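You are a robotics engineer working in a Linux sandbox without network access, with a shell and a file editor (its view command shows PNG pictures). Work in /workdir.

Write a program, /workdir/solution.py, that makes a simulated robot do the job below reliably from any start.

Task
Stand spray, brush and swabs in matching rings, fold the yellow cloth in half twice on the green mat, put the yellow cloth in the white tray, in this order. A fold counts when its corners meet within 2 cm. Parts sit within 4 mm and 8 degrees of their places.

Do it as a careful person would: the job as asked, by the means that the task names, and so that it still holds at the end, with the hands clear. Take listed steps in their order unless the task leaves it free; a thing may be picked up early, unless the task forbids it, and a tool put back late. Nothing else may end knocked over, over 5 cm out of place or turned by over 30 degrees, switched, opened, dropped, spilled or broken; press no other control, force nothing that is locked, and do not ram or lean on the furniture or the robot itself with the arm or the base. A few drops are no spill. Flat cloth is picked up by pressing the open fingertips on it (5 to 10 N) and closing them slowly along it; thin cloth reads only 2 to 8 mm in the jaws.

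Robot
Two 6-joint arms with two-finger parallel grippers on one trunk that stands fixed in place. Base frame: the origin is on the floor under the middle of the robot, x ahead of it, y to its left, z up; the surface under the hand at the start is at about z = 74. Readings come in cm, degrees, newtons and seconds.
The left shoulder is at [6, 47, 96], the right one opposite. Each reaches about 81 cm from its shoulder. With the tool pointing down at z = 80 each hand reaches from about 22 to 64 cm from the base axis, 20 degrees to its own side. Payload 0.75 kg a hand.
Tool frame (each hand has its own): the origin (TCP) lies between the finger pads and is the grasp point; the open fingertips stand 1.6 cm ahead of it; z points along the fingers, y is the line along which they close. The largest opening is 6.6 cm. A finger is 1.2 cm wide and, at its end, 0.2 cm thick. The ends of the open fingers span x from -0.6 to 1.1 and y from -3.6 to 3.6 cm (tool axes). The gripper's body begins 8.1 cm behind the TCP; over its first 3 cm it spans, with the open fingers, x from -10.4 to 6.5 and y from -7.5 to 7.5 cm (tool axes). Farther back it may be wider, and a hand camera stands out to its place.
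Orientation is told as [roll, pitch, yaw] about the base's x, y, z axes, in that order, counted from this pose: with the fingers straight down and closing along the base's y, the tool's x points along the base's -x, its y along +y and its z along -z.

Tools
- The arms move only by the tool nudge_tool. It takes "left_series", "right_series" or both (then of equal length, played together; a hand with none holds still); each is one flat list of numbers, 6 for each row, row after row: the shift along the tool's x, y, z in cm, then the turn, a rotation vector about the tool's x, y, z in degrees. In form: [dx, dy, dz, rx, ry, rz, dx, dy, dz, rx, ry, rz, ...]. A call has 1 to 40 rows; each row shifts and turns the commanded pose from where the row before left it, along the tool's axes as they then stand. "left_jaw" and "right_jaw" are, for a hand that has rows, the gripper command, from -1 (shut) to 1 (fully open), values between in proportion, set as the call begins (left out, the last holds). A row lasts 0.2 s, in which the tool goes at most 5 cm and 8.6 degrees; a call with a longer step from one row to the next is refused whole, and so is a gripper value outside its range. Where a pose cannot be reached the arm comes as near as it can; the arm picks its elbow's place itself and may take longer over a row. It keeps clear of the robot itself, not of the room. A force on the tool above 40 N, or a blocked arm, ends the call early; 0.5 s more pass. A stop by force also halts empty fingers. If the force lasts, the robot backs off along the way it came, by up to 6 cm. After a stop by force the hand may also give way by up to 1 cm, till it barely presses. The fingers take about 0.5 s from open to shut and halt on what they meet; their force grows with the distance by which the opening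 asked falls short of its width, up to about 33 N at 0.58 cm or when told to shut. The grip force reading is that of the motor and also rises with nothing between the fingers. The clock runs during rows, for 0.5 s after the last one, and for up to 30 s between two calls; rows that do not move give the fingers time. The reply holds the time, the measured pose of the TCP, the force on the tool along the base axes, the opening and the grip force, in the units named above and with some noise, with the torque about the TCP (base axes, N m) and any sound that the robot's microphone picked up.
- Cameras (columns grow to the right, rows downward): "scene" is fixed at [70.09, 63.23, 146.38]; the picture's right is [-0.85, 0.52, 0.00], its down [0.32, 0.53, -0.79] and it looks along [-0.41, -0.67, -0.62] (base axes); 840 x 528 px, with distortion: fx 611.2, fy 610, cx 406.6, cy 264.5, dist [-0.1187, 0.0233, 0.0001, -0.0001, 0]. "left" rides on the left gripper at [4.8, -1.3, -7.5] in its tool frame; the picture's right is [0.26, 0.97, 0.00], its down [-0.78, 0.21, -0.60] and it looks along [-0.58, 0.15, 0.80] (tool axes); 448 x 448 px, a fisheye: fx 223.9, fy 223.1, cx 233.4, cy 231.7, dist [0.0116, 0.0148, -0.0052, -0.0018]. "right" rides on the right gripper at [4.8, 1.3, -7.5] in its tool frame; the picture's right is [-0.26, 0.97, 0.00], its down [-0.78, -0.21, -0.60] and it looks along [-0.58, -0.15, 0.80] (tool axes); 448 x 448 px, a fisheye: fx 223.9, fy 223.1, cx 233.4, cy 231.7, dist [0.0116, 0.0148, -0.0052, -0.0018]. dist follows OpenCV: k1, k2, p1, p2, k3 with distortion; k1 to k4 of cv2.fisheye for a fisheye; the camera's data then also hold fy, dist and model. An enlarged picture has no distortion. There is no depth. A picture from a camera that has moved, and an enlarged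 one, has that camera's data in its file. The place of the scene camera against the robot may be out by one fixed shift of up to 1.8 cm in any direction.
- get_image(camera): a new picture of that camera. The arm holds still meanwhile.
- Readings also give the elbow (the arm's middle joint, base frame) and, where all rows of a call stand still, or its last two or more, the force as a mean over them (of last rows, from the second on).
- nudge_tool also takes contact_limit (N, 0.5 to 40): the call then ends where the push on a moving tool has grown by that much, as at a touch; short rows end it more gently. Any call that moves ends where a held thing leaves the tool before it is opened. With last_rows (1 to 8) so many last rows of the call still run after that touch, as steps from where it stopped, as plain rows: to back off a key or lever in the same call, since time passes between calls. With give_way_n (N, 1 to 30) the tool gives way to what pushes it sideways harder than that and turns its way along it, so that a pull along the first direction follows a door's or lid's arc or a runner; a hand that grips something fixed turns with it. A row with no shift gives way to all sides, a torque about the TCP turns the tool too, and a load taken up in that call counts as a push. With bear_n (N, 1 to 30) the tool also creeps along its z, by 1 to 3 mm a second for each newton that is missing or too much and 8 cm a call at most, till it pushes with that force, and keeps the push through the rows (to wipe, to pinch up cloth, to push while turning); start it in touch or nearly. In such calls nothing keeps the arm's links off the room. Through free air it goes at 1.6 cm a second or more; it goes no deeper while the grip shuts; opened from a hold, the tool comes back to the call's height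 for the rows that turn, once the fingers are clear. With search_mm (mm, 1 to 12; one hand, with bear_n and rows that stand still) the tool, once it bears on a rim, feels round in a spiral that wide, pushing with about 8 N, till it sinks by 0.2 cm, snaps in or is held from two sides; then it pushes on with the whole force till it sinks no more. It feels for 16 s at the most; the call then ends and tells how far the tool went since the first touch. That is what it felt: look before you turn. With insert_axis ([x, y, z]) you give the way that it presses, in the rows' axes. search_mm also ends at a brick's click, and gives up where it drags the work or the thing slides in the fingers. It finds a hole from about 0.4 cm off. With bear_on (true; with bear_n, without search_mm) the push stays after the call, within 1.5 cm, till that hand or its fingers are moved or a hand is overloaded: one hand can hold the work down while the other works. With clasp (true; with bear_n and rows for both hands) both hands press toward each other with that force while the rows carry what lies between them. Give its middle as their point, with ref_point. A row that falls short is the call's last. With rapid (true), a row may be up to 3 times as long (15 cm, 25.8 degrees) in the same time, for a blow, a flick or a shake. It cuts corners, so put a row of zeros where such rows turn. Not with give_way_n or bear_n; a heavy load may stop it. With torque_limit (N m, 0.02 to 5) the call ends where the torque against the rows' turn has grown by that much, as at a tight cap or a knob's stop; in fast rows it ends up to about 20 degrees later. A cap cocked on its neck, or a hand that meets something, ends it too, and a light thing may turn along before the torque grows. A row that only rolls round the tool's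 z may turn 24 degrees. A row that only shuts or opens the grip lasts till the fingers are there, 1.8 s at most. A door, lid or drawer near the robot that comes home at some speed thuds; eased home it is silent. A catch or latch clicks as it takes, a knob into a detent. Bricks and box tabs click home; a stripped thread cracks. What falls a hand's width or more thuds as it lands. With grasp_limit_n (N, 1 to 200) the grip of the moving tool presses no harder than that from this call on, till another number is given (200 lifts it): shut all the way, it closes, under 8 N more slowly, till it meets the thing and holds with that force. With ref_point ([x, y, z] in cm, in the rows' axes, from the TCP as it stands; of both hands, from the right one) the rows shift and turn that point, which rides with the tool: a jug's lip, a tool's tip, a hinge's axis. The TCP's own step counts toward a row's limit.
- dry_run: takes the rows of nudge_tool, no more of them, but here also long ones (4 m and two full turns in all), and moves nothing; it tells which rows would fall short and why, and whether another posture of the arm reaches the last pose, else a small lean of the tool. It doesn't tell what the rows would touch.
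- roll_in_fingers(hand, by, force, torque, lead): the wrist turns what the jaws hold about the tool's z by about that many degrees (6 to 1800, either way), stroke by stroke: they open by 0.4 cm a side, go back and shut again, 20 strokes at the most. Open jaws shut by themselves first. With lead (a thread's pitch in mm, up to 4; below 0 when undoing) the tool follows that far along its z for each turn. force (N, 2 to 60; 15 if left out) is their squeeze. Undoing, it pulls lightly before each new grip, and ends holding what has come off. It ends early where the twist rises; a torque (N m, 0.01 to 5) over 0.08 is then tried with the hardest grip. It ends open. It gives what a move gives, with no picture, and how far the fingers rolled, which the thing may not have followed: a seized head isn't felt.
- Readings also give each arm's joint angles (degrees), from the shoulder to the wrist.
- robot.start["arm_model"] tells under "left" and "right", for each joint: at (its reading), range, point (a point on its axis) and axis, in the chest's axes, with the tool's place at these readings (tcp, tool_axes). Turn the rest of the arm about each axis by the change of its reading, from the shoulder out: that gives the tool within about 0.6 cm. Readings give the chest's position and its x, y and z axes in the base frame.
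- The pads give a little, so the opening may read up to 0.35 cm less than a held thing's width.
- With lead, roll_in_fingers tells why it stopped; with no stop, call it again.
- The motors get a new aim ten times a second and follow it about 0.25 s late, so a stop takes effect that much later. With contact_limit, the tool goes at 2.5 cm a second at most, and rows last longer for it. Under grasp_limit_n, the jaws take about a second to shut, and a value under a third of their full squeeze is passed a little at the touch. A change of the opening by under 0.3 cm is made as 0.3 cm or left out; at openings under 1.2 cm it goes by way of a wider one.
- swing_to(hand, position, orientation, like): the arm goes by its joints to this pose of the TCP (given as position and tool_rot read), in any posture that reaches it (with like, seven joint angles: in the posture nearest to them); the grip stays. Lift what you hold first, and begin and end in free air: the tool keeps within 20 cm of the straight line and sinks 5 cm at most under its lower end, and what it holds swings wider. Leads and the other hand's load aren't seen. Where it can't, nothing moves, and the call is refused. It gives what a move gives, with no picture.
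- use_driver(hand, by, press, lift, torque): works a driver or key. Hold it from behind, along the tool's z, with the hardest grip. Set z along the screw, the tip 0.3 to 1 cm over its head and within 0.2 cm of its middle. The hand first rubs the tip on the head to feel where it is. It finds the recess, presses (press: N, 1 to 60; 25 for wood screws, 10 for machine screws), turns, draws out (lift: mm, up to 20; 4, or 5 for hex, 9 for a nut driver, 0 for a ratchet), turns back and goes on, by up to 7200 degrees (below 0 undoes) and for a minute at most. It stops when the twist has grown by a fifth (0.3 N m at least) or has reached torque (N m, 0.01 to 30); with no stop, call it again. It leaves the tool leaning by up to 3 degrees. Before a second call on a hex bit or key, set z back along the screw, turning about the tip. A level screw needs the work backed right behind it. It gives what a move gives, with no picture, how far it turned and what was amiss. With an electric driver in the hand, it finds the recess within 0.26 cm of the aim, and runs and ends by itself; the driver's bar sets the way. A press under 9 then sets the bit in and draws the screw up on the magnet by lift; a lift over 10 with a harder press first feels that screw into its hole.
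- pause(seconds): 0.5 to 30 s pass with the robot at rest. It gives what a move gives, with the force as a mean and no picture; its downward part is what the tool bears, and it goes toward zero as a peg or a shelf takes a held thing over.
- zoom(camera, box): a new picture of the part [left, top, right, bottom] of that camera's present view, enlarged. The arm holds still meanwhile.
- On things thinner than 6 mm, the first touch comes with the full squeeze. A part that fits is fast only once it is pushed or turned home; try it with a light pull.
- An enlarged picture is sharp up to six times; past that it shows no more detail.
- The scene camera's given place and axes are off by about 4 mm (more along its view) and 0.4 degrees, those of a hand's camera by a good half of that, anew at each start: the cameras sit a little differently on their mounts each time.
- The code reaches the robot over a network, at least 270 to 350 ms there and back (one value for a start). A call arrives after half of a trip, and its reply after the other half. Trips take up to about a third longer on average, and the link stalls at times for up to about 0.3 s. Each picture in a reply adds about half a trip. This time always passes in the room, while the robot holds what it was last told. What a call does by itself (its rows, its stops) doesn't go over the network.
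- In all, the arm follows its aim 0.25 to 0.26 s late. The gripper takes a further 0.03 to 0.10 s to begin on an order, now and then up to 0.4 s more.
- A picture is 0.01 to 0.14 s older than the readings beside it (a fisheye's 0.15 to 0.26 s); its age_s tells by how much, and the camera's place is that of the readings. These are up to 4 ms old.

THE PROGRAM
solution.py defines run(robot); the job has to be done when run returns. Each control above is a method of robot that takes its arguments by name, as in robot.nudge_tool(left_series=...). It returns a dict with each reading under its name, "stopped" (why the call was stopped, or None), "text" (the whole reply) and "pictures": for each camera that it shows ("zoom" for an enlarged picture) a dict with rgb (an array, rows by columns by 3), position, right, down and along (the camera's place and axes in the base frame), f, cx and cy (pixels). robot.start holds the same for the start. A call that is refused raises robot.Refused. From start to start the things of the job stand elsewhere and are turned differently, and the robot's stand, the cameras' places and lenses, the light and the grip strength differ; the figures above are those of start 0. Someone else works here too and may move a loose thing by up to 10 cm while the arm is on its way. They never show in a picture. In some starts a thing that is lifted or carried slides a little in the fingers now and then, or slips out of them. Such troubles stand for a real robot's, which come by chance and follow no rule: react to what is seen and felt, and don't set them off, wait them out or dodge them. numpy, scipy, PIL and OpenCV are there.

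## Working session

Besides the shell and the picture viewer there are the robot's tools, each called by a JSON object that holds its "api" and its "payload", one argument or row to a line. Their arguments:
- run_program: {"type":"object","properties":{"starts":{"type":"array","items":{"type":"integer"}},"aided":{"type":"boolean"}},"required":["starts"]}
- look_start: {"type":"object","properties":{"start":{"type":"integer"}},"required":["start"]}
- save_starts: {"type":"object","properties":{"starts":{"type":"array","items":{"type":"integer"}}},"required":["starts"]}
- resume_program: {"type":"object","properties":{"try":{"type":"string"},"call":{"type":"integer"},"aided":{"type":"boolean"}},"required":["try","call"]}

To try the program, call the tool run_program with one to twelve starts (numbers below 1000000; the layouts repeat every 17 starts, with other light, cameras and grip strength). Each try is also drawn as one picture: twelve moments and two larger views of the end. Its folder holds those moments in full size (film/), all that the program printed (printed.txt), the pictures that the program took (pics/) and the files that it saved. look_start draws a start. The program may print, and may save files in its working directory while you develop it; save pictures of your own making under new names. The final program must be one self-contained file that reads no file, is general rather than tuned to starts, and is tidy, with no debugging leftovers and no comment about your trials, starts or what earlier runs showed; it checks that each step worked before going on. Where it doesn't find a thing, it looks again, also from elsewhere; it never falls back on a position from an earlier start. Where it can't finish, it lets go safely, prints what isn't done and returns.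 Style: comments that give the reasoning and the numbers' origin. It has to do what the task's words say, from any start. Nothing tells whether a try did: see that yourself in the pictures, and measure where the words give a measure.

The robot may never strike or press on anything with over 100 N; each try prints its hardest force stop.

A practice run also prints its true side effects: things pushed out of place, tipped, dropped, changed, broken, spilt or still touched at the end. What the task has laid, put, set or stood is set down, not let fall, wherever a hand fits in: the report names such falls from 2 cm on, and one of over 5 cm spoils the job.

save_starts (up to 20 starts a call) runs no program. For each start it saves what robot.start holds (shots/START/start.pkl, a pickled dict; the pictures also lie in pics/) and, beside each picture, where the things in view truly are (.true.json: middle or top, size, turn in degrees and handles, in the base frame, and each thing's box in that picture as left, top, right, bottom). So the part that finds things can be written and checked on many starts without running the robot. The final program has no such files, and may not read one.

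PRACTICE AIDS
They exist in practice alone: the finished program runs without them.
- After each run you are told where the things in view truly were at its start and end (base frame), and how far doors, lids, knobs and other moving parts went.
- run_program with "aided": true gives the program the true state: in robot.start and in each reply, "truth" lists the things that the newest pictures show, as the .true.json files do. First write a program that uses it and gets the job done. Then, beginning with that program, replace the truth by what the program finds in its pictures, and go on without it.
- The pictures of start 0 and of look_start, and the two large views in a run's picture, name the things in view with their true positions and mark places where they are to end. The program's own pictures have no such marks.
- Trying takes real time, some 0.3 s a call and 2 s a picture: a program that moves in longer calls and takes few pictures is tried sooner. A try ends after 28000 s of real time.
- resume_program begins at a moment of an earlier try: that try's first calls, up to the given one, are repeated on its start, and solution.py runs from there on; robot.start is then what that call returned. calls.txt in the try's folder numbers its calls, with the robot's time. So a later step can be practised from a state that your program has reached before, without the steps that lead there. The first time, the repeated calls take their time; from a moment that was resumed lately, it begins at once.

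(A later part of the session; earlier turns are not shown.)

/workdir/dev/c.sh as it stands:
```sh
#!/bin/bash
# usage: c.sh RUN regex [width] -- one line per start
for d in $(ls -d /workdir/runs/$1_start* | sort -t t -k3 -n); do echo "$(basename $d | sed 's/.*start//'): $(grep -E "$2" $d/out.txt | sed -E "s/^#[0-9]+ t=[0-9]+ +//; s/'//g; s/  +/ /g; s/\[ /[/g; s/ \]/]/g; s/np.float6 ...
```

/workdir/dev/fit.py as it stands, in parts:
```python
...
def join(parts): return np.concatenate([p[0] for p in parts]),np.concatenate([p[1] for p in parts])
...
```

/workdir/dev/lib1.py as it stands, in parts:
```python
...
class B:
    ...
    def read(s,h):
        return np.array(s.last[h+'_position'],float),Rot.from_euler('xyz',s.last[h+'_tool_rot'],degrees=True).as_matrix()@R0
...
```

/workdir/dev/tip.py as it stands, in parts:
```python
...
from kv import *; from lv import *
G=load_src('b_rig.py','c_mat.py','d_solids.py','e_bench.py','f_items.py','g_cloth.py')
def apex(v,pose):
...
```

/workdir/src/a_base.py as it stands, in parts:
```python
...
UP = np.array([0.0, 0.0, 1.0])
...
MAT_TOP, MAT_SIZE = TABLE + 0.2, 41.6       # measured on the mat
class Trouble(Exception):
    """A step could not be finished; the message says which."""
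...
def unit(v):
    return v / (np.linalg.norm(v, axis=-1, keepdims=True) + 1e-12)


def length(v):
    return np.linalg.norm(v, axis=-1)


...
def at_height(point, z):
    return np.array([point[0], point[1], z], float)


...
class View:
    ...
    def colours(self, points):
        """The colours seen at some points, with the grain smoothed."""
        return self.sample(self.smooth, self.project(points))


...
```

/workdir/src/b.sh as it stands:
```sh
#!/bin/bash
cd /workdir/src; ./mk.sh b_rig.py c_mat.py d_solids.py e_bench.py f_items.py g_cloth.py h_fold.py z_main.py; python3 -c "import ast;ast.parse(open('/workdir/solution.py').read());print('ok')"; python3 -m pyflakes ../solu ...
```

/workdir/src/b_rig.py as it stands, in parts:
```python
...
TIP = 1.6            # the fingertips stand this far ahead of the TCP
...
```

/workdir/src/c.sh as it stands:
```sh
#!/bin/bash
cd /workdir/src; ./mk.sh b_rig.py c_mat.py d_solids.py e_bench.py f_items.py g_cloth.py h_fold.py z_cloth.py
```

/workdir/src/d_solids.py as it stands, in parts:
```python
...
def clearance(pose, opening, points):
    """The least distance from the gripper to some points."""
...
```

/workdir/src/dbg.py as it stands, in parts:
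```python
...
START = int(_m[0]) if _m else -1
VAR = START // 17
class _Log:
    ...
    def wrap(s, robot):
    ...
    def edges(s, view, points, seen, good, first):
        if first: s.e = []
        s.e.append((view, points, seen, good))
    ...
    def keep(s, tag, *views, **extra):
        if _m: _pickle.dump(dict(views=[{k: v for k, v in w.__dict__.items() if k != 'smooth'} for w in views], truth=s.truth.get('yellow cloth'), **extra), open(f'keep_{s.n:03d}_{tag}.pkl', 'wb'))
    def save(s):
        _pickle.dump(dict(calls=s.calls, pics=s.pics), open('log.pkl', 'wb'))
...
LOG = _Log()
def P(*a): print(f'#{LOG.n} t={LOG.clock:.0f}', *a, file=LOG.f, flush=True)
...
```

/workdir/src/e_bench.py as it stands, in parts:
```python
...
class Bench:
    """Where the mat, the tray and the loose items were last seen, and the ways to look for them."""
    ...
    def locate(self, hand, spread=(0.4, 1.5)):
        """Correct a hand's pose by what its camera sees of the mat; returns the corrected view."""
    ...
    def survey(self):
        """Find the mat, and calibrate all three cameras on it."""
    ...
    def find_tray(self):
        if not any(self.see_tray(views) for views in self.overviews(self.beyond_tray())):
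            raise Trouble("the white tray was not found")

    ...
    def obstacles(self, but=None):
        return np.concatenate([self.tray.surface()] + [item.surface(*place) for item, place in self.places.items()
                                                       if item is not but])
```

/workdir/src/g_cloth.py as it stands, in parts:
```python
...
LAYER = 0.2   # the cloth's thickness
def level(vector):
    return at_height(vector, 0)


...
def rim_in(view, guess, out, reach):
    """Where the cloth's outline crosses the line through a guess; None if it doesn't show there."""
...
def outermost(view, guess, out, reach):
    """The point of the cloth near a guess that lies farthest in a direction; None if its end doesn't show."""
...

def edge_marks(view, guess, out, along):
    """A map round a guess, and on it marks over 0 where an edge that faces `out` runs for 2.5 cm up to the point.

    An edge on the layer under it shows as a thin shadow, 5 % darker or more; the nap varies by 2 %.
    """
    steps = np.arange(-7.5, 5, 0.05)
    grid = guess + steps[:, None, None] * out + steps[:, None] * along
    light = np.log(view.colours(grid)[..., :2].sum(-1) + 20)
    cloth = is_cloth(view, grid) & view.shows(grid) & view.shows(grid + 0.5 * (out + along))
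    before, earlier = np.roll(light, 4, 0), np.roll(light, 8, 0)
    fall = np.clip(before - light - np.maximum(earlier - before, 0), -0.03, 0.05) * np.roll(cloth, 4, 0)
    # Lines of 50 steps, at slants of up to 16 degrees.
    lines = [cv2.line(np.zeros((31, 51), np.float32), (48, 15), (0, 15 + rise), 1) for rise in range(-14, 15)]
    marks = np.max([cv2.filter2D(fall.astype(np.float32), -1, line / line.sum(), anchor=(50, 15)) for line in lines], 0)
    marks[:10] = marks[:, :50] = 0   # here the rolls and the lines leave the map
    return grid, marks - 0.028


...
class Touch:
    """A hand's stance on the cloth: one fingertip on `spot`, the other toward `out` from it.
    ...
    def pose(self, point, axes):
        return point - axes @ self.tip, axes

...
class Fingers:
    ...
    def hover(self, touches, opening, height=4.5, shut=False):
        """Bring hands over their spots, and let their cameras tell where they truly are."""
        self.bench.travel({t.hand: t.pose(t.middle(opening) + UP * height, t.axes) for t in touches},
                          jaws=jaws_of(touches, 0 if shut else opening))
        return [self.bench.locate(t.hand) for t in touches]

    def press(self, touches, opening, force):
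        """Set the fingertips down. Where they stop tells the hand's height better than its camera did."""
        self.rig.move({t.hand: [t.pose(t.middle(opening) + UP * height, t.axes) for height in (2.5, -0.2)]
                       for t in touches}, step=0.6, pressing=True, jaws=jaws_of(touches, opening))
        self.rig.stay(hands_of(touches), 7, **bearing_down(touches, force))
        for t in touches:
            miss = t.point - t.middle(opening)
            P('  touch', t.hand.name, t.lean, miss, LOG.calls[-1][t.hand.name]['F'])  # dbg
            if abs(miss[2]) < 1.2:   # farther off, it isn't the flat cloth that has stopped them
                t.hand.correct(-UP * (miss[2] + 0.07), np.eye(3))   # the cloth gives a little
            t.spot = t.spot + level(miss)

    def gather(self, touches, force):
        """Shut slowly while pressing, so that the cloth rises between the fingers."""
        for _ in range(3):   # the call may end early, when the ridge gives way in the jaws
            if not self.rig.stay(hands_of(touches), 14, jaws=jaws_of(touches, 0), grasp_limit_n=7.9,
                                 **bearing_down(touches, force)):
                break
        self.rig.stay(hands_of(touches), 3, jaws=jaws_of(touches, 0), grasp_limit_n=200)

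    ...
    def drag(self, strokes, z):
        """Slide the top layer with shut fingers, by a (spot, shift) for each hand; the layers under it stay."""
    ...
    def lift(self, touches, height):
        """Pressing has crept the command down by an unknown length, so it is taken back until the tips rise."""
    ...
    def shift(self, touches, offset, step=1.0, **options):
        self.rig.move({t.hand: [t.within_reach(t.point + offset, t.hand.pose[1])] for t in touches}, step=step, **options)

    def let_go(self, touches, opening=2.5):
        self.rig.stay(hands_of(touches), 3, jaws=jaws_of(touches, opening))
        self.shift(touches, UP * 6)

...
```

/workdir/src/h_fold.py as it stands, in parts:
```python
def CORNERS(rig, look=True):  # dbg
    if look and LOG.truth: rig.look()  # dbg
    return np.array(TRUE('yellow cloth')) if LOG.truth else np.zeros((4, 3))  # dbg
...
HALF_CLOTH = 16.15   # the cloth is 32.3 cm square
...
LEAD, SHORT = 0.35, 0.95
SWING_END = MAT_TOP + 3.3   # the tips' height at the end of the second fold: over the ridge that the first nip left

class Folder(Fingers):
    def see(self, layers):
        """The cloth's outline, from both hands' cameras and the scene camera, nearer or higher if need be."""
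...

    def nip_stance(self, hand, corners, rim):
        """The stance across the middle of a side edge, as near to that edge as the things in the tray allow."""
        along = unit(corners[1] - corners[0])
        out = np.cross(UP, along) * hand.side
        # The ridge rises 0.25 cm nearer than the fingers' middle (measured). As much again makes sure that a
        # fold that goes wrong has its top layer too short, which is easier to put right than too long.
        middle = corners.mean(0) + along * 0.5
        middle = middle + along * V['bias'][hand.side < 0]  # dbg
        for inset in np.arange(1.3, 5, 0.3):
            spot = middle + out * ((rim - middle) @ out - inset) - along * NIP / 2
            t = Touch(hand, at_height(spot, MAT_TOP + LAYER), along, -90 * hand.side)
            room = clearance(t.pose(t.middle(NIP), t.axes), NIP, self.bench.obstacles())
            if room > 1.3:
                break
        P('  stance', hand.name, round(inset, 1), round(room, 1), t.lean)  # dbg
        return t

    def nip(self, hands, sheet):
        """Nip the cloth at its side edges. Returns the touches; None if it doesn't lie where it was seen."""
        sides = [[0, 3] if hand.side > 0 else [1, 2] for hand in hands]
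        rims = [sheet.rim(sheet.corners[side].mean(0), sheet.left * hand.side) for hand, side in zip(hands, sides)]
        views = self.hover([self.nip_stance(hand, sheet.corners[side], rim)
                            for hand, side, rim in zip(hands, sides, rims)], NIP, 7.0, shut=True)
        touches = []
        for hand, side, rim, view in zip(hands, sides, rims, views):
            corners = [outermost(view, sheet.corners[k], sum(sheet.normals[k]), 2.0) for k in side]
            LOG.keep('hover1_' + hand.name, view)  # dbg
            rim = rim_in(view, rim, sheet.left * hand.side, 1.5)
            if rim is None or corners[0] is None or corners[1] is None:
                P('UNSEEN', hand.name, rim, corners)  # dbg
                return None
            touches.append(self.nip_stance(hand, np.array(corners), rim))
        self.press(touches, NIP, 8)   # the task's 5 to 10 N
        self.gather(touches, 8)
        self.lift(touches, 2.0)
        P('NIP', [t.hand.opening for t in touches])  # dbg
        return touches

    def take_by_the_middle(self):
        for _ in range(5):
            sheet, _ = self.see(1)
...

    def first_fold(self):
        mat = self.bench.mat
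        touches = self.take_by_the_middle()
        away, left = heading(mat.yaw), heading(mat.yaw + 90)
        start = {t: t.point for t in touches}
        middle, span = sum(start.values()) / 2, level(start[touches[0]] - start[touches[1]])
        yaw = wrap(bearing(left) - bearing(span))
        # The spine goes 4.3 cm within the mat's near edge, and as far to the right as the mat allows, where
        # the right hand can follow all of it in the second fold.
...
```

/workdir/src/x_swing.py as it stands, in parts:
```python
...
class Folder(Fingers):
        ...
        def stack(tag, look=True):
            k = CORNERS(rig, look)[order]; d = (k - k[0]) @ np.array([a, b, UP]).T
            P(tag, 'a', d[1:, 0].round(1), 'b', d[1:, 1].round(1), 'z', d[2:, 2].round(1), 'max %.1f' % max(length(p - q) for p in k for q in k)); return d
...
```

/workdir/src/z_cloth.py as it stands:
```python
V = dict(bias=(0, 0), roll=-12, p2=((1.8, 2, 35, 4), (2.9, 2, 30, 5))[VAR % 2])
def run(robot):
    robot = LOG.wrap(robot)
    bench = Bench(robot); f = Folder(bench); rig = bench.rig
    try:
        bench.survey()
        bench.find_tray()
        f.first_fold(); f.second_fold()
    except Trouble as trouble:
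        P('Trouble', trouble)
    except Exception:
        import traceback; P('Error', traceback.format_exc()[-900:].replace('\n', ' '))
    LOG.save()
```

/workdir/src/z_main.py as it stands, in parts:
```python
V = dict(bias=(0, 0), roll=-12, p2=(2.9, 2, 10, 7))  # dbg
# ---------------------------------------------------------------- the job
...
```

```bash
cd /workdir/src && python3 - <<'E'
s=open('h_fold.py').read()
a=s.index("    def nip_stance(self"); b=s.index("    def first_fold(self)")
new='''    def nip_stance(self, hand, corners, rim):
        """The stance across the middle of a side edge, as near to that edge as the things in the tray allow."""
        along = unit(corners[1] - corners[0])
        out, middle = np.cross(UP, along) * hand.side, corners.mean(0)
        middle = middle + along * V['bias'][hand.side < 0]  # dbg
        for inset in np.arange(V['inset'], 5, 0.3):
            spot = middle + out * ((rim - middle) @ out - inset) - along * NIP / 2
            t = Touch(hand, at_height(spot, MAT_TOP + LAYER), along, -90 * hand.side)
            room = clearance(t.pose(t.middle(NIP), t.axes), NIP, self.bench.obstacles())
            if room > 1.3:
                break
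        P('  stance', hand.name, round(inset, 1), round(room, 1), t.lean)  # dbg
        return t

    def nip(self, sheet):
        """Nip the cloth at its side edges. Returns the touches; None if it doesn't lie where it was seen."""
        hands, sides = self.rig.hands, sheet.corners[SIDES]
        rims = [sheet.rim(side.mean(0), sheet.left * hand.side) for hand, side in zip(hands, sides)]
        views = self.hover(list(map(self.nip_stance, hands, sides, rims)), NIP, 7.0, shut=True)
        touches = []
        for hand, side, rim, view in zip(hands, SIDES, rims, views):
            corners = [outermost(view, sheet.corners[k], sum(sheet.normals[k]), 2.0) for k in side]
            LOG.keep('hover1_' + hand.name, view)  # dbg
            rim = rim_in(view, rim, sheet.left * hand.side, 1.5)
            if rim is None or corners[0] is None or corners[1] is None:
                P('UNSEEN', hand.name, rim, corners)  # dbg
                return None
            touches.append(self.nip_stance(hand, np.array(corners) - tips_error(view, hand.pose), rim))
        self.press(touches, NIP, V['force'])   # the task's 5 to 10 N
        self.gather(touches, V['force'])
        self.lift(touches, 3.5)
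        P('NIP', [t.hand.opening for t in touches])  # dbg
        return touches

    def is_centred(self, t):
        """Whether the cloth reaches equally far to both sides of a nip; a ridge beside the middle makes 3 cm odds."""
        view, inward = self.bench.locate(t.hand), -np.cross(UP, t.out) * t.hand.side
        ends = [rim_in(view, at_height(t.point, MAT_TOP + LAYER) + inward * 2 + way * 12.5, way, 4.5)
                for way in (t.out, -t.out)]
        t.odds = None if ends[0] is None or ends[1] is None else round((sum(ends) - 2 * t.point) @ t.out, 1)  # dbg
        LOG.keep('nipped_' + t.hand.name, view, point=t.point); P('ODDS', t.hand.name, t.odds)  # dbg
        return all(end is not None for end in ends) and abs((sum(ends) - 2 * t.point) @ t.out) < 1.5

    def smooth(self, sheet):
        """Draw out a side edge that has a ridge in it, toward the mat's middle. Tells whether there was one."""
        way, strokes = sheet.away * np.sign((self.bench.mat.middle - sheet.middle) @ sheet.away), {}
        for hand, side in zip(self.rig.hands, sheet.corners[SIDES]):
            slack = 2 * HALF_CLOTH - length(side[1] - side[0])
            P('  slack', hand.name, round(slack, 1))  # dbg
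            if slack > 1.0:   # the outline rounds the corners off, so a smooth edge seems up to 0.7 cm short
                out = sheet.left * hand.side
                strokes[hand] = sheet.rim(side.mean(0) + way * 6.5, out) - out * 2, way * slack
        if strokes:
            self.drag(strokes, MAT_TOP + LAYER)
        return bool(strokes)

    def take_by_the_middle(self):
        for attempt in range(10):
            sheet, _ = self.see(1)
            if attempt % 3 < 2 and self.smooth(sheet):   # an edge that stays short must not stop the work
                continue
            touches = self.nip(sheet)
            if touches is None:
                continue
            if all(t.holds and self.is_centred(t) for t in touches):
                return touches
            self.shift(touches, -UP * 2.5)
            self.let_go(touches)
        raise Trouble("the cloth could not be picked up by its middle")

'''
s=s[:a]+new+s[b:]
s=s.replace("SWING_END =","SIDES = [[0, 3], [1, 2]]   # the corners of the left and the right edge\nSWING_END =")
open('h_fold.py','w').write(s)
s=open('g_cloth.py').read()
s=s.replace('''def edge_marks(view''','''def tips_error(view, pose):
    """How far the shut fingertips, dark on the cloth, lie aside from where a hand's camera is told they are."""
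    aside, ahead = np.arange(-1, 1.01, 0.02), np.arange(1.6, -0.4, -0.02)
    light = view.colours(pose[0] + np.stack(np.broadcast_arrays(ahead, aside[:, None], TIP), -1) @ pose[1].T).sum(-1)
    free = (light > 0.4 * (light.max() + light.min())).sum(1)
    return pose[1][:, 1] * np.clip(aside[free <= free.min() + 5].mean(), -0.5, 0.5)


def edge_marks(view''')
s=s.replace("""            t.spot = t.spot + level(miss)
""","""            t.spot = t.spot + level(miss)
            t.miss = miss @ t.out  # dbg
""")
open('g_cloth.py','w').write(s)
s=open('z_main.py').read()
s=s.replace("p2=(2.9, 2, 10, 7))","p2=(2.9, 2, 10, 7), inset=1.3, force=8)")
open('z_main.py','w').write(s)
open('x_nip.py','w').write('''V = dict(bias=(0, 0), inset=1.3, force=8)
def run(robot):
    global NIP
    robot = LOG.wrap(robot)
    rng = np.random.default_rng(START)
    try:
        bench = Bench(robot); bench.survey(); bench.find_tray()
        F = Folder(bench); rig = bench.rig
        for n in range(5):
            NIP = (3.75, 4.4)[(VAR + n) % 2]
            V['bias'] = rng.uniform(-0.65, 0.55, 2)
            for k in range(3):
                sheet, _ = F.see(1); C0 = CORNERS(rig, False)
                P('LEN', [round(length(C0[s[0]] - C0[s[1]]), 1) for s in SIDES])
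                if k == 2 or not F.smooth(sheet): break
            touches = F.nip(sheet)
            if touches is None: P('none'); continue
            for t, side in zip(touches, SIDES):
                F.is_centred(t); C = CORNERS(rig)
                P('RES', n, t.hand.name[0], NIP, round(V['bias'][t.hand.side < 0] + t.miss, 2), 'len %.1f' % length(C0[side[0]] - C0[side[1]]), 'gap', t.hand.opening, 'odds', t.odds, 'drawn', ((C - C0)[side] @ sheet.away).round(1))
            F.shift(touches, -UP * 2.5); F.let_go(touches)
    except Exception as e:
        import traceback; P('Error', traceback.format_exc()[-700:].replace('\\n', ' '))
    finally:
        LOG.save()
''')
E
./mk.sh b_rig.py c_mat.py d_solids.py e_bench.py f_items.py g_cloth.py h_fold.py x_nip.py; python3 -c "print([17*v+l for v,l in zip(range(62,74),(0,1,2,3,4,5,6,7,8,9,10,11))])"
```

```text
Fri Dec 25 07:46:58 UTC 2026
[1054, 1072, 1090, 1108, 1126, 1144, 1162, 1180, 1198, 1216, 1234, 1252]
```

{"api": "run_program", "payload": {
  "starts": [1054,1072,1090,1108,1126,1144,1162,1180,1198,1216,1234,1252],
  "aided": true
}}

```text
start 1054: the program ran to its end; ended at 14 s after 12 calls; force stops 0; side effects: none; picture: runs/051_start1054/film.png
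truly, at the start (base frame, cm): screen spray middle [61.4, -45.0, 79.6], turned 40.0 degrees; dust brush middle [69.0, -16.5, 78.2], turned 88.0 degrees; swab tube middle [67.9, -31.0, 78.0], turned -88.0 degrees; yellow cloth middle [46.0, 7.0, 74.3], its own corners [[27.6, 22.0, 74.3], [31.1, -10.2, 74.3], [63.3, -7.4, 74.3], [59.8, 24.8, 74.3]], 100% lying open; green mat top [47.3, 8.0, 74.2], turned 90.0 degrees; white tray top [39.1, -25.0, 74.4], turned 90.0 degrees; battery cell middle [42.8, -43.0, 75.5], turned 90.0 degrees; battery cell middle [46.8, -43.0, 75.5], turned -90.0 degrees; battery cell middle [38.8, -43.0, 75.5], turned 90.0 degrees; battery cell middle [50.8, -43.0, 75.5], turned -90.0 degrees; cell rest middle [44.8, -43.0, 74.5], turned -90.0 degrees; white tray middle [41.8, -25.0, 75.7], turned -90.0 degrees; battery cell middle [34.8, -43.0, 75.5], turned -90.0 degrees; battery cell middle [54.8, -43.0, 75.5], turned 90.0 degrees; lower battery shell middle [44.8, -64.0, 74.6], turned -90.0 degrees; upper battery shell middle [56.3, -64.0, 74.7], turned -90.0 degrees
truly, at the end (base frame, cm): screen spray middle [61.4, -45.0, 79.6], turned 40.0 degrees; dust brush middle [69.0, -16.5, 78.2], turned 88.0 degrees; swab tube middle [67.9, -31.0, 78.0], turned -88.0 degrees; yellow cloth middle [46.0, 7.0, 74.3], its own corners [[27.6, 22.0, 74.3], [31.1, -10.2, 74.3], [63.3, -7.4, 74.3], [59.8, 24.8, 74.3]], 100% lying open; green mat top [47.3, 8.0, 74.2], turned 90.0 degrees; white tray top [39.1, -25.0, 74.4], turned 90.0 degrees; white tray middle [41.8, -25.0, 75.7], turned -90.0 degrees; battery cell middle [34.8, -43.0, 75.5], turned -90.0 degrees; battery cell middle [38.8, -43.0, 75.5], turned 90.0 degrees; battery cell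 middle [42.8, -43.0, 75.5], turned 90.0 degrees; battery cell middle [46.8, -43.0, 75.5], turned -90.0 degrees; cell rest middle [44.8, -43.0, 74.5], turned -90.0 degrees; port board middle [48.8, 58.8, 75.6], turned -90.0 degrees; battery cell middle [50.8, -43.0, 75.5], turned -90.0 degrees; loudspeaker middle [54.7, 58.8, 75.7], turned -90.0 degrees; battery cell middle [54.8, -43.0, 75.5], turned 90.0 degrees

start 1072: the program ran to its end; ended at 16 s after 12 calls; force stops 0; side effects: none; picture: runs/051_start1072/film.png
truly, at the start (base frame, cm): screen spray middle [67.2, -24.4, 79.6], turned -13.0 degrees; dust brush middle [61.3, -25.4, 78.2], turned -84.0 degrees; swab tube middle [62.6, -31.8, 78.0], turned 173.0 degrees; yellow cloth middle [46.0, 10.0, 74.3], its own corners [[29.6, 26.9, 74.3], [29.3, -5.4, 74.3], [61.6, -6.2, 74.3], [61.8, 26.1, 74.3]], 100% lying open; green mat top [47.3, 8.0, 74.2], turned 90.0 degrees; white tray top [39.1, -25.0, 74.4], turned 90.0 degrees; minus contact middle [35.6, -83.1, 75.5], turned -90.0 degrees; bridge contact middle [42.2, -83.1, 75.5], turned -90.0 degrees; contact rest middle [44.8, -85.5, 74.5], turned -90.0 degrees; lower battery shell middle [44.8, -64.0, 74.6], turned -90.0 degrees; upper battery shell middle [56.3, -64.0, 74.7], turned -90.0 degrees; white tray middle [41.8, -25.0, 75.7], turned -90.0 degrees; battery cell middle [34.8, -43.0, 75.5], turned -90.0 degrees; battery cell middle [38.8, -43.0, 75.5], turned 90.0 degrees
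truly, at the end (base frame, cm): screen spray middle [67.2, -24.4, 79.6], turned -13.0 degrees; dust brush middle [61.3, -25.4, 78.2], turned -84.0 degrees; swab tube middle [62.6, -31.8, 78.0], turned 173.0 degrees; yellow cloth middle [46.0, 10.0, 74.3], its own corners [[29.6, 26.9, 74.3], [29.3, -5.4, 74.3], [61.6, -6.2, 74.3], [61.8, 26.1, 74.3]], 100% lying open; green mat top [47.3, 8.0, 74.2], turned 90.0 degrees; white tray top [39.1, -25.0, 74.4], turned 90.0 degrees; white tray middle [41.8, -25.0, 75.7], turned -90.0 degrees; battery cell middle [34.8, -43.0, 75.5], turned -90.0 degrees; battery cell middle [38.8, -43.0, 75.5], turned 90.0 degrees; battery cell middle [42.8, -43.0, 75.5], turned 90.0 degrees; battery cell middle [46.8, -43.0, 75.5], turned -90.0 degrees; cell rest middle [44.8, -43.0, 74.5], turned -90.0 degrees; port board middle [48.8, 58.8, 75.6], turned -90.0 degrees; battery cell middle [50.8, -43.0, 75.5], turned -90.0 degrees; battery cell middle [54.8, -43.0, 75.5], turned 90.0 degrees; loudspeaker middle [54.7, 58.8, 75.7], turned -90.0 degrees

start 1090: the program ran to its end; ended at 16 s after 12 calls; force stops 0; side effects: none; picture: runs/051_start1090/film.png
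truly, at the start (base frame, cm): screen spray middle [71.4, -23.9, 79.6], turned 0.0 degrees; dust brush middle [58.7, -35.9, 78.2], turned -178.0 degrees; swab tube middle [58.8, -26.3, 78.0], turned -145.0 degrees; yellow cloth middle [50.5, -1.5, 74.3], its own corners [[31.9, 13.1, 74.3], [35.9, -18.9, 74.3], [68.0, -15.5, 74.3], [64.0, 16.5, 74.3]], 100% lying open; green mat top [47.3, -2.0, 74.2], turned 90.0 degrees; white tray top [39.1, -35.0, 74.4], turned 90.0 degrees; white tray middle [41.8, -35.0, 75.7], turned -90.0 degrees; battery cell middle [38.8, -53.0, 75.5], turned 90.0 degrees; battery cell middle [42.8, -53.0, 75.5], turned 90.0 degrees; battery cell middle [34.8, -53.0, 75.5], turned -90.0 degrees; battery cell middle [46.8, -53.0, 75.5], turned -90.0 degrees; cell rest middle [44.8, -53.0, 74.5], turned -90.0 degrees; battery cell middle [50.8, -53.0, 75.5], turned -90.0 degrees; battery cell middle [54.8, -53.0, 75.5], turned 90.0 degrees; lower battery shell middle [44.8, -74.0, 74.6], turned -90.0 degrees; upper battery shell middle [56.3, -74.0, 74.7], turned -90.0 degrees
truly, at the end (base frame, cm): screen spray middle [71.4, -23.9, 79.6], turned 0.0 degrees; dust brush middle [58.7, -35.9, 78.2], turned -178.0 degrees; swab tube middle [58.8, -26.3, 78.0], turned -145.0 degrees; yellow cloth middle [50.5, -1.5, 74.3], its own corners [[31.9, 13.1, 74.3], [35.9, -18.9, 74.3], [68.0, -15.5, 74.3], [64.0, 16.5, 74.3]], 100% lying open; green mat top [47.3, -2.0, 74.2], turned 90.0 degrees; white tray top [39.1, -35.0, 74.4], turned 90.0 degrees; white tray middle [41.8, -35.0, 75.7], turned -90.0 degrees; battery cell middle [34.8, -53.0, 75.5], turned -90.0 degrees; battery cell middle [38.8, -53.0, 75.5], turned 90.0 degrees;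 battery cell middle [42.8, -53.0, 75.5], turned 90.0 degrees; battery cell middle [46.8, -53.0, 75.5], turned -90.0 degrees; cell rest middle [44.8, -53.0, 74.5], turned -90.0 degrees; port board middle [48.8, 48.8, 75.6], turned -90.0 degrees; battery cell middle [50.8, -53.0, 75.5], turned -90.0 degrees; battery cell middle [54.8, -53.0, 75.5], turned 90.0 degrees

start 1108: the program ran to its end; ended at 14 s after 12 calls; force stops 0; side effects: none; picture: runs/051_start1108/film.png
truly, at the start (base frame, cm): screen spray middle [63.0, -22.0, 79.6], turned 85.0 degrees; dust brush middle [58.3, -20.8, 78.2], turned 3.0 degrees; swab tube middle [67.3, -28.1, 78.0], turned 127.0 degrees; yellow cloth middle [45.0, 7.6, 74.3], its own corners [[26.7, 22.7, 74.3], [30.0, -9.4, 74.3], [62.2, -6.9, 74.3], [58.9, 25.3, 74.3]], 100% lying open; green mat top [47.3, 8.0, 74.2], turned 90.0 degrees; white tray top [39.1, -25.0, 74.4], turned 90.0 degrees; white tray middle [41.8, -25.0, 75.7], turned -90.0 degrees; battery cell middle [34.8, -43.0, 75.5], turned -90.0 degrees; battery cell middle [38.8, -43.0, 75.5], turned 90.0 degrees; battery cell middle [42.8, -43.0, 75.5], turned 90.0 degrees; battery cell middle [46.8, -43.0, 75.5], turned -90.0 degrees; cell rest middle [44.8, -43.0, 74.5], turned -90.0 degrees; battery cell middle [50.8, -43.0, 75.5], turned -90.0 degrees; battery cell middle [54.8, -43.0, 75.5], turned 90.0 degrees
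truly, at the end (base frame, cm): screen spray middle [63.0, -22.0, 79.6], turned 85.0 degrees; dust brush middle [58.3, -20.8, 78.2], turned 3.0 degrees; swab tube middle [67.3, -28.1, 78.0], turned 127.0 degrees; yellow cloth middle [45.0, 7.6, 74.3], its own corners [[26.7, 22.7, 74.3], [30.0, -9.4, 74.3], [62.2, -6.9, 74.3], [58.9, 25.3, 74.3]], 100% lying open; green mat top [47.3, 8.0, 74.2], turned 90.0 degrees; white tray top [39.1, -25.0, 74.4], turned 90.0 degrees; white tray middle [41.8, -25.0, 75.7], turned -90.0 degrees; battery cell middle [34.8, -43.0, 75.5], turned -90.0 degrees; battery cell middle [38.8, -43.0, 75.5], turned 90.0 degrees; battery cell middle [42.8, -43.0, 75.5], turned 90.0 degrees; battery cell middle [46.8, -43.0, 75.5], turned -90.0 degrees; cell rest middle [44.8, -43.0, 74.5], turned -90.0 degrees; port board middle [48.8, 58.8, 75.6], turned -90.0 degrees; battery cell middle [50.8, -43.0, 75.5], turned -90.0 degrees; loudspeaker middle [54.7, 58.8, 75.7], turned -90.0 degrees; battery cell middle [54.8, -43.0, 75.5], turned 90.0 degrees

start 1126: the program ran to its end; ended at 15 s after 12 calls; force stops 0; side effects: none; picture: runs/051_start1126/film.png
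truly, at the start (base frame, cm): screen spray middle [63.7, -40.5, 79.6], turned -136.0 degrees; dust brush middle [59.7, -25.6, 78.2], turned -145.0 degrees; swab tube middle [68.8, -22.5, 78.0], turned -136.0 degrees; yellow cloth middle [47.5, 6.2, 74.3], its own corners [[29.7, 21.9, 74.3], [32.0, -10.4, 74.3], [64.2, -8.8, 74.3], [62.0, 23.4, 74.3]], 100% lying open; green mat top [47.3, 3.0, 74.2], turned 90.0 degrees; white tray top [39.1, -30.0, 74.4], turned 90.0 degrees; minus contact middle [35.6, -88.1, 75.5], turned -90.0 degrees; bridge contact middle [42.2, -88.1, 75.5], turned -90.0 degrees; lower battery shell middle [44.8, -69.0, 74.6], turned -90.0 degrees; contact rest middle [44.8, -90.5, 74.5], turned -90.0 degrees; battery cell middle [34.8, -48.0, 75.5], turned -90.0 degrees; upper battery shell middle [56.3, -69.0, 74.7], turned -90.0 degrees; battery cell middle [38.8, -48.0, 75.5], turned 90.0 degrees; white tray middle [41.8, -30.0, 75.7], turned -90.0 degrees; battery cell middle [42.8, -48.0, 75.5], turned 90.0 degrees; cell rest middle [44.8, -48.0, 74.5], turned -90.0 degrees
truly, at the end (base frame, cm): screen spray middle [63.7, -40.5, 79.6], turned -136.0 degrees; dust brush middle [59.7, -25.6, 78.2], turned -145.0 degrees; swab tube middle [68.8, -22.5, 78.0], turned -136.0 degrees; yellow cloth middle [47.5, 6.2, 74.3], its own corners [[29.7, 21.9, 74.3], [32.0, -10.4, 74.3], [64.2, -8.8, 74.3], [62.0, 23.4, 74.3]], 100% lying open; green mat top [47.3, 3.0, 74.2], turned 90.0 degrees; white tray top [39.1, -30.0, 74.4], turned 90.0 degrees; white tray middle [41.8, -30.0, 75.7], turned -90.0 degrees; battery cell middle [34.8, -48.0, 75.5], turned -90.0 degrees; battery cell middle [38.8, -48.0, 75.5], turned 90.0 degrees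; battery cell middle [42.8, -48.0, 75.5], turned 90.0 degrees; battery cell middle [46.8, -48.0, 75.5], turned -90.0 degrees; cell rest middle [44.8, -48.0, 74.5], turned -90.0 degrees; port board middle [48.8, 53.8, 75.6], turned -90.0 degrees; battery cell middle [50.8, -48.0, 75.5], turned -90.0 degrees; battery cell middle [54.8, -48.0, 75.5], turned 90.0 degrees; loudspeaker middle [54.7, 53.8, 75.7], turned -90.0 degrees

start 1144: the program ran to its end; ended at 16 s after 12 calls; force stops 0; side effects: none; picture: runs/051_start1144/film.png
truly, at the start (base frame, cm): screen spray middle [72.9, -24.1, 79.6], turned 88.0 degrees; dust brush middle [60.4, -28.3, 78.2], turned -36.0 degrees; swab tube middle [61.7, -41.7, 78.0], turned 133.0 degrees; yellow cloth middle [48.7, -3.0, 74.3], its own corners [[29.2, 10.5, 74.3], [35.2, -21.3, 74.3], [67.0, -16.0, 74.3], [61.1, 15.8, 74.3]], 100% lying open; green mat top [47.3, -2.0, 74.2], turned 90.0 degrees; white tray top [39.1, -35.0, 74.4], turned 90.0 degrees; minus contact middle [35.6, -93.1, 75.5], turned -90.0 degrees; bridge contact middle [42.2, -93.1, 75.5], turned -90.0 degrees; lower battery shell middle [44.8, -74.0, 74.6], turned -90.0 degrees; contact rest middle [44.8, -95.5, 74.5], turned -90.0 degrees; battery cell middle [34.8, -53.0, 75.5], turned -90.0 degrees; battery cell middle [38.8, -53.0, 75.5], turned 90.0 degrees; battery cell middle [42.8, -53.0, 75.5], turned 90.0 degrees
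truly, at the end (base frame, cm): screen spray middle [72.9, -24.1, 79.6], turned 88.0 degrees; dust brush middle [60.4, -28.3, 78.2], turned -36.0 degrees; swab tube middle [61.7, -41.7, 78.0], turned 133.0 degrees; yellow cloth middle [48.7, -3.0, 74.3], its own corners [[29.2, 10.5, 74.3], [35.2, -21.3, 74.3], [67.0, -16.0, 74.3], [61.1, 15.8, 74.3]], 100% lying open; green mat top [47.3, -2.0, 74.2], turned 90.0 degrees; white tray top [39.1, -35.0, 74.4], turned 90.0 degrees; white tray middle [41.8, -35.0, 75.7], turned -90.0 degrees; battery cell middle [34.8, -53.0, 75.5], turned -90.0 degrees; battery cell middle [38.8, -53.0, 75.5], turned 90.0 degrees; battery cell middle [42.8, -53.0, 75.5], turned 90.0 degrees; battery cell middle [46.8, -53.0, 75.5], turned -90.0 degrees; cell rest middle [44.8, -53.0, 74.5], turned -90.0 degrees; port board middle [48.8, 48.8, 75.6], turned -90.0 degrees; battery cell middle [50.8, -53.0, 75.5], turned -90.0 degrees; loudspeaker middle [54.7, 48.8, 75.7], turned -90.0 degrees; battery cell middle [54.8, -53.0, 75.5], turned 90.0 degrees

start 1162: the program ran to its end; ended at 16 s after 12 calls; force stops 0; side effects: none; picture: runs/051_start1162/film.png
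truly, at the start (base frame, cm): screen spray middle [61.7, -24.2, 79.6], turned 8.0 degrees; dust brush middle [62.6, -29.8, 78.2], turned 40.0 degrees; swab tube middle [70.8, -25.1, 78.0], turned -26.0 degrees; yellow cloth middle [49.1, 4.6, 74.3], its own corners [[30.7, 19.5, 74.3], [34.2, -12.6, 74.3], [66.4, -9.7, 74.3], [62.9, 22.4, 74.3]], 100% lying open; green mat top [47.3, 8.0, 74.2], turned 90.0 degrees; white tray top [39.1, -25.0, 74.4], turned 90.0 degrees; minus contact middle [35.6, -83.1, 75.5], turned -90.0 degrees; bridge contact middle [42.2, -83.1, 75.5], turned -90.0 degrees; contact rest middle [44.8, -85.5, 74.5], turned -90.0 degrees; lower battery shell middle [44.8, -64.0, 74.6], turned -90.0 degrees; upper battery shell middle [56.3, -64.0, 74.7], turned -90.0 degrees; battery cell middle [34.8, -43.0, 75.5], turned -90.0 degrees; battery cell middle [38.8, -43.0, 75.5], turned 90.0 degrees; white tray middle [41.8, -25.0, 75.7], turned -90.0 degrees; battery cell middle [42.8, -43.0, 75.5], turned 90.0 degrees
truly, at the end (base frame, cm): screen spray middle [61.7, -24.2, 79.6], turned 8.0 degrees; dust brush middle [62.6, -29.8, 78.2], turned 40.0 degrees; swab tube middle [70.8, -25.1, 78.0], turned -26.0 degrees; yellow cloth middle [49.1, 4.6, 74.3], its own corners [[30.7, 19.5, 74.3], [34.2, -12.6, 74.3], [66.4, -9.7, 74.3], [62.9, 22.4, 74.3]], 100% lying open; green mat top [47.3, 8.0, 74.2], turned 90.0 degrees; white tray top [39.1, -25.0, 74.4], turned 90.0 degrees; white tray middle [41.8, -25.0, 75.7], turned -90.0 degrees; battery cell middle [34.8, -43.0, 75.5], turned -90.0 degrees; battery cell middle [38.8, -43.0, 75.5], turned 90.0 degrees; battery cell middle [42.8, -43.0, 75.5], turned 90.0 degrees; battery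 cell middle [46.8, -43.0, 75.5], turned -90.0 degrees; cell rest middle [44.8, -43.0, 74.5], turned -90.0 degrees; port board middle [48.8, 58.8, 75.6], turned -90.0 degrees; battery cell middle [50.8, -43.0, 75.5], turned -90.0 degrees; battery cell middle [54.8, -43.0, 75.5], turned 90.0 degrees

start 1180: the program ran to its end; ended at 14 s after 12 calls; force stops 0; side effects: none; picture: runs/051_start1180/film.png
truly, at the start (base frame, cm): screen spray middle [67.1, -28.9, 79.6], turned -89.0 degrees; dust brush middle [61.1, -39.8, 78.2], turned 88.0 degrees; swab tube middle [60.5, -25.8, 78.0], turned -92.0 degrees; yellow cloth middle [49.2, 7.8, 74.3], its own corners [[32.6, 24.6, 74.3], [32.7, -7.7, 74.3], [65.0, -8.3, 74.3], [64.9, 24.0, 74.3]], 100% lying open; green mat top [47.3, 8.0, 74.2], turned 90.0 degrees; white tray top [39.1, -25.0, 74.4], turned 90.0 degrees; white tray middle [41.8, -25.0, 75.7], turned -90.0 degrees; battery cell middle [38.8, -43.0, 75.5], turned 90.0 degrees; battery cell middle [42.8, -43.0, 75.5], turned 90.0 degrees; battery cell middle [34.8, -43.0, 75.5], turned -90.0 degrees; battery cell middle [46.8, -43.0, 75.5], turned -90.0 degrees; cell rest middle [44.8, -43.0, 74.5], turned -90.0 degrees; battery cell middle [50.8, -43.0, 75.5], turned -90.0 degrees; battery cell middle [54.8, -43.0, 75.5], turned 90.0 degrees; lower battery shell middle [44.8, -64.0, 74.6], turned -90.0 degrees; upper battery shell middle [56.3, -64.0, 74.7], turned -90.0 degrees
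truly, at the end (base frame, cm): screen spray middle [67.1, -28.9, 79.6], turned -89.0 degrees; dust brush middle [61.1, -39.8, 78.2], turned 88.0 degrees; swab tube middle [60.5, -25.8, 78.0], turned -92.0 degrees; yellow cloth middle [49.2, 7.8, 74.3], its own corners [[32.6, 24.6, 74.3], [32.7, -7.7, 74.3], [65.0, -8.3, 74.3], [64.9, 24.0, 74.3]], 100% lying open; green mat top [47.3, 8.0, 74.2], turned 90.0 degrees; white tray top [39.1, -25.0, 74.4], turned 90.0 degrees; white tray middle [41.8, -25.0, 75.7], turned -90.0 degrees; battery cell middle [34.8, -43.0, 75.5], turned -90.0 degrees; battery cell middle [38.8, -43.0, 75.5], turned 90.0 degrees; battery cell middle [42.8, -43.0, 75.5], turned 90.0 degrees; battery cell middle [46.8, -43.0, 75.5], turned -90.0 degrees; cell rest middle [44.8, -43.0, 74.5], turned -90.0 degrees; port board middle [48.8, 58.8, 75.6], turned -90.0 degrees; battery cell middle [50.8, -43.0, 75.5], turned -90.0 degrees; battery cell middle [54.8, -43.0, 75.5], turned 90.0 degrees

start 1198: the program ran to its end; ended at 13 s after 12 calls; force stops 0; side effects: none; picture: runs/051_start1198/film.png
truly, at the start (base frame, cm): screen spray middle [59.1, -27.2, 79.6], turned 175.0 degrees; dust brush middle [71.4, -20.6, 78.2], turned 16.0 degrees; swab tube middle [63.7, -17.4, 78.0], turned 33.0 degrees; yellow cloth middle [46.0, 5.9, 74.3], its own corners [[28.0, 21.3, 74.3], [30.7, -10.9, 74.3], [62.9, -8.9, 74.3], [60.3, 23.3, 74.3]], 100% lying open; green mat top [47.3, 8.0, 74.2], turned 90.0 degrees; white tray top [39.1, -25.0, 74.4], turned 90.0 degrees; battery cell middle [38.8, -43.0, 75.5], turned 90.0 degrees; white tray middle [41.8, -25.0, 75.7], turned -90.0 degrees; battery cell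 middle [34.8, -43.0, 75.5], turned -90.0 degrees; battery cell middle [42.8, -43.0, 75.5], turned 90.0 degrees; battery cell middle [46.8, -43.0, 75.5], turned -90.0 degrees; cell rest middle [44.8, -43.0, 74.5], turned -90.0 degrees; battery cell middle [50.8, -43.0, 75.5], turned -90.0 degrees; battery cell middle [54.8, -43.0, 75.5], turned 90.0 degrees; lower battery shell middle [44.8, -64.0, 74.6], turned -90.0 degrees; upper battery shell middle [56.3, -64.0, 74.7], turned -90.0 degrees
truly, at the end (base frame, cm): screen spray middle [59.1, -27.2, 79.6], turned 175.0 degrees; dust brush middle [71.4, -20.6, 78.2], turned 16.0 degrees; swab tube middle [63.7, -17.4, 78.0], turned 33.0 degrees; yellow cloth middle [46.0, 5.9, 74.3], its own corners [[28.0, 21.3, 74.3], [30.7, -10.9, 74.3], [62.9, -8.9, 74.3], [60.3, 23.3, 74.3]], 100% lying open; green mat top [47.3, 8.0, 74.2], turned 90.0 degrees; white tray top [39.1, -25.0, 74.4], turned 90.0 degrees; white tray middle [41.8, -25.0, 75.7], turned -90.0 degrees; battery cell middle [34.8, -43.0, 75.5], turned -90.0 degrees; battery cell middle [38.8, -43.0, 75.5], turned 90.0 degrees; battery cell middle [42.8, -43.0, 75.5], turned 90.0 degrees; battery cell middle [46.8, -43.0, 75.5], turned -90.0 degrees; cell rest middle [44.8, -43.0, 74.5], turned -90.0 degrees; port board middle [48.8, 58.8, 75.6], turned -90.0 degrees; battery cell middle [50.8, -43.0, 75.5], turned -90.0 degrees; battery cell middle [54.8, -43.0, 75.5], turned 90.0 degrees

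start 1216: the program ran to its end; ended at 15 s after 12 calls; force stops 0; side effects: none; picture: runs/051_start1216/film.png
truly, at the start (base frame, cm): screen spray middle [60.0, -22.8, 79.6], turned 149.0 degrees; dust brush middle [60.8, -35.2, 78.2], turned -93.0 degrees; swab tube middle [68.4, -33.7, 78.0], turned -13.0 degrees; yellow cloth middle [45.0, 10.9, 74.3], its own corners [[26.7, 25.9, 74.3], [30.1, -6.2, 74.3], [62.2, -3.5, 74.3], [58.8, 28.6, 74.3]], 100% lying open; green mat top [47.3, 8.0, 74.2], turned 90.0 degrees; white tray top [39.1, -25.0, 74.4], turned 90.0 degrees; battery cell middle [34.8, -43.0, 75.5], turned -90.0 degrees; battery cell middle [38.8, -43.0, 75.5], turned 90.0 degrees; battery cell middle [42.8, -43.0, 75.5], turned 90.0 degrees; white tray middle [41.8, -25.0, 75.7], turned -90.0 degrees; battery cell middle [46.8, -43.0, 75.5], turned -90.0 degrees; cell rest middle [44.8, -43.0, 74.5], turned -90.0 degrees; battery cell middle [50.8, -43.0, 75.5], turned -90.0 degrees; battery cell middle [54.8, -43.0, 75.5], turned 90.0 degrees
truly, at the end (base frame, cm): screen spray middle [60.0, -22.8, 79.6], turned 149.0 degrees; dust brush middle [60.8, -35.2, 78.2], turned -93.0 degrees; swab tube middle [68.4, -33.7, 78.0], turned -13.0 degrees; yellow cloth middle [45.0, 10.9, 74.3], its own corners [[26.7, 25.9, 74.3], [30.1, -6.2, 74.3], [62.2, -3.5, 74.3], [58.8, 28.6, 74.3]], 100% lying open; green mat top [47.3, 8.0, 74.2], turned 90.0 degrees; white tray top [39.1, -25.0, 74.4], turned 90.0 degrees; white tray middle [41.8, -25.0, 75.7], turned -90.0 degrees; battery cell middle [34.8, -43.0, 75.5], turned -90.0 degrees; battery cell middle [38.8, -43.0, 75.5], turned 90.0 degrees; battery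 cell middle [42.8, -43.0, 75.5], turned 90.0 degrees; battery cell middle [46.8, -43.0, 75.5], turned -90.0 degrees; cell rest middle [44.8, -43.0, 74.5], turned -90.0 degrees; battery cell middle [50.8, -43.0, 75.5], turned -90.0 degrees; port board middle [48.8, 58.8, 75.6], turned -90.0 degrees; battery cell middle [54.8, -43.0, 75.5], turned 90.0 degrees; loudspeaker middle [54.7, 58.8, 75.7], turned -90.0 degrees

start 1234: the program ran to its end; ended at 16 s after 12 calls; force stops 0; side effects: none; picture: runs/051_start1234/film.png
truly, at the start (base frame, cm): screen spray middle [68.1, -14.7, 79.6], turned 152.0 degrees; dust brush middle [72.3, -28.3, 78.2], turned -13.0 degrees; swab tube middle [62.2, -30.9, 78.0], turned -96.0 degrees; yellow cloth middle [45.4, 7.4, 74.3], its own corners [[27.6, 23.0, 74.3], [29.9, -9.2, 74.3], [62.2, -7.6, 74.3], [59.8, 24.7, 74.3]], 100% lying open; green mat top [47.3, 8.0, 74.2], turned 90.0 degrees; white tray top [39.1, -25.0, 74.4], turned 90.0 degrees; minus contact middle [35.6, -83.1, 75.5], turned -90.0 degrees; bridge contact middle [42.2, -83.1, 75.5], turned -90.0 degrees; contact rest middle [44.8, -85.5, 74.5], turned -90.0 degrees; lower battery shell middle [44.8, -64.0, 74.6], turned -90.0 degrees; upper battery shell middle [56.3, -64.0, 74.7], turned -90.0 degrees; battery cell middle [34.8, -43.0, 75.5], turned -90.0 degrees; white tray middle [41.8, -25.0, 75.7], turned -90.0 degrees; battery cell middle [38.8, -43.0, 75.5], turned 90.0 degrees; battery cell middle [42.8, -43.0, 75.5], turned 90.0 degrees
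truly, at the end (base frame, cm): screen spray middle [68.1, -14.7, 79.6], turned 152.0 degrees; dust brush middle [72.3, -28.3, 78.2], turned -13.0 degrees; swab tube middle [62.2, -30.9, 78.0], turned -96.0 degrees; yellow cloth middle [45.4, 7.4, 74.3], its own corners [[27.6, 23.0, 74.3], [29.9, -9.2, 74.3], [62.2, -7.6, 74.3], [59.8, 24.7, 74.3]], 100% lying open; green mat top [47.3, 8.0, 74.2], turned 90.0 degrees; white tray top [39.1, -25.0, 74.4], turned 90.0 degrees; white tray middle [41.8, -25.0, 75.7], turned -90.0 degrees; battery cell middle [34.8, -43.0, 75.5], turned -90.0 degrees; battery cell middle [38.8, -43.0, 75.5], turned 90.0 degrees; battery cell middle [42.8, -43.0, 75.5], turned 90.0 degrees; battery cell middle [46.8, -43.0, 75.5], turned -90.0 degrees; cell rest middle [44.8, -43.0, 74.5], turned -90.0 degrees; port board middle [48.8, 58.8, 75.6], turned -90.0 degrees; battery cell middle [50.8, -43.0, 75.5], turned -90.0 degrees; loudspeaker middle [54.7, 58.8, 75.7], turned -90.0 degrees; battery cell middle [54.8, -43.0, 75.5], turned 90.0 degrees

start 1252: the program ran to its end; ended at 20 s after 15 calls; force stops 0; side effects: none; picture: runs/051_start1252/film.png
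truly, at the start (base frame, cm): screen spray middle [59.4, -21.9, 79.6], turned -11.0 degrees; dust brush middle [61.1, -36.8, 78.2], turned 155.0 degrees; swab tube middle [58.9, -27.8, 78.0], turned -26.0 degrees; yellow cloth middle [45.3, 7.2, 74.3], its own corners [[26.5, 21.6, 74.3], [31.0, -10.4, 74.3], [63.0, -6.6, 74.3], [58.5, 25.4, 74.3]], 100% lying open; green mat top [47.3, 8.0, 74.2], turned 90.0 degrees; white tray top [39.1, -25.0, 74.4], turned 90.0 degrees; minus contact middle [35.6, -83.1, 75.5], turned -90.0 degrees; bridge contact middle [42.2, -83.1, 75.5], turned -90.0 degrees; contact rest middle [44.8, -85.5, 74.5], turned -90.0 degrees; lower battery shell middle [44.8, -64.0, 74.6], turned -90.0 degrees; upper battery shell middle [56.3, -64.0, 74.7], turned -90.0 degrees; battery cell middle [34.8, -43.0, 75.5], turned -90.0 degrees
truly, at the end (base frame, cm): screen spray middle [59.4, -21.9, 79.6], turned -11.0 degrees; dust brush middle [61.1, -36.8, 78.2], turned 155.0 degrees; swab tube middle [58.9, -27.8, 78.0], turned -26.0 degrees; yellow cloth middle [45.3, 7.2, 74.3], its own corners [[26.5, 21.6, 74.3], [31.0, -10.4, 74.3], [63.0, -6.6, 74.3], [58.5, 25.4, 74.3]], 100% lying open; green mat top [47.3, 8.0, 74.2], turned 90.0 degrees; white tray top [39.1, -25.0, 74.4], turned 90.0 degrees; white tray middle [41.8, -25.0, 75.7], turned -90.0 degrees; battery cell middle [34.8, -43.0, 75.5], turned -90.0 degrees; battery cell middle [38.8, -43.0, 75.5], turned 90.0 degrees; battery cell middle [42.8, -43.0, 75.5], turned 90.0 degrees; battery cell middle [46.8, -43.0, 75.5], turned -90.0 degrees; cell rest middle [44.8, -43.0, 74.5], turned -90.0 degrees; port board middle [48.8, 58.8, 75.6], turned -90.0 degrees; battery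 cell middle [50.8, -43.0, 75.5], turned -90.0 degrees; battery cell middle [54.8, -43.0, 75.5], turned 90.0 degrees; loudspeaker middle [54.7, 58.8, 75.7], turned -90.0 degrees
```

```bash
cd /workdir && cat > dev/nipres.py <<'E'
import glob,re,sys,numpy as np,collections
D=collections.defaultdict(list)
for r in sys.argv[1:]:
  for d in sorted(glob.glob(f'runs/{r}_start*')):
    T=open(d+'/out.txt').read()
    for m in re.finditer(r'RES (\d) (\w) (\S+) (\S+) len (\S+) gap (\S+) odds (\S+) drawn \[([^\]]*)\]',T):
        dr=np.array(m[8].split(),float)
        D[m[3]].append((float(m[4]),m[2],int(m[1]),float(m[5]),float(m[6]),m[7],round(dr.sum(),1)))
for w in D:
    print('NIP',w,len(D[w]))
    print(' '.join(f"{x[0]}{x[1]}{x[2]}{'' if x[3]>32 else '~'+str(x[3])}:{'EMPTY' if x[4]<0.12 else x[5]+'/'+str(x[6])};" for x in sorted(D[w])))
E
python3 dev/nipres.py 051; dev/c.sh 051 'LEN|Error|none' 60 's/LEN //; s/[()]//g' | head -5
```

```text
1054: [32.3, 32.3]|Error Traceback most recent call last: File "solution.py", l|
1072: [32.2, 32.3]|Error Traceback most recent call last: File "solution.py", l|
1090: [32.3, 32.3]|Error Traceback most recent call last: File "solution.py", l|
1108: [32.3, 32.3]|Error Traceback most recent call last: File "solution.py", l|
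1126: [32.3, 32.2]|Error Traceback most recent call last: File "solution.py", l|
```

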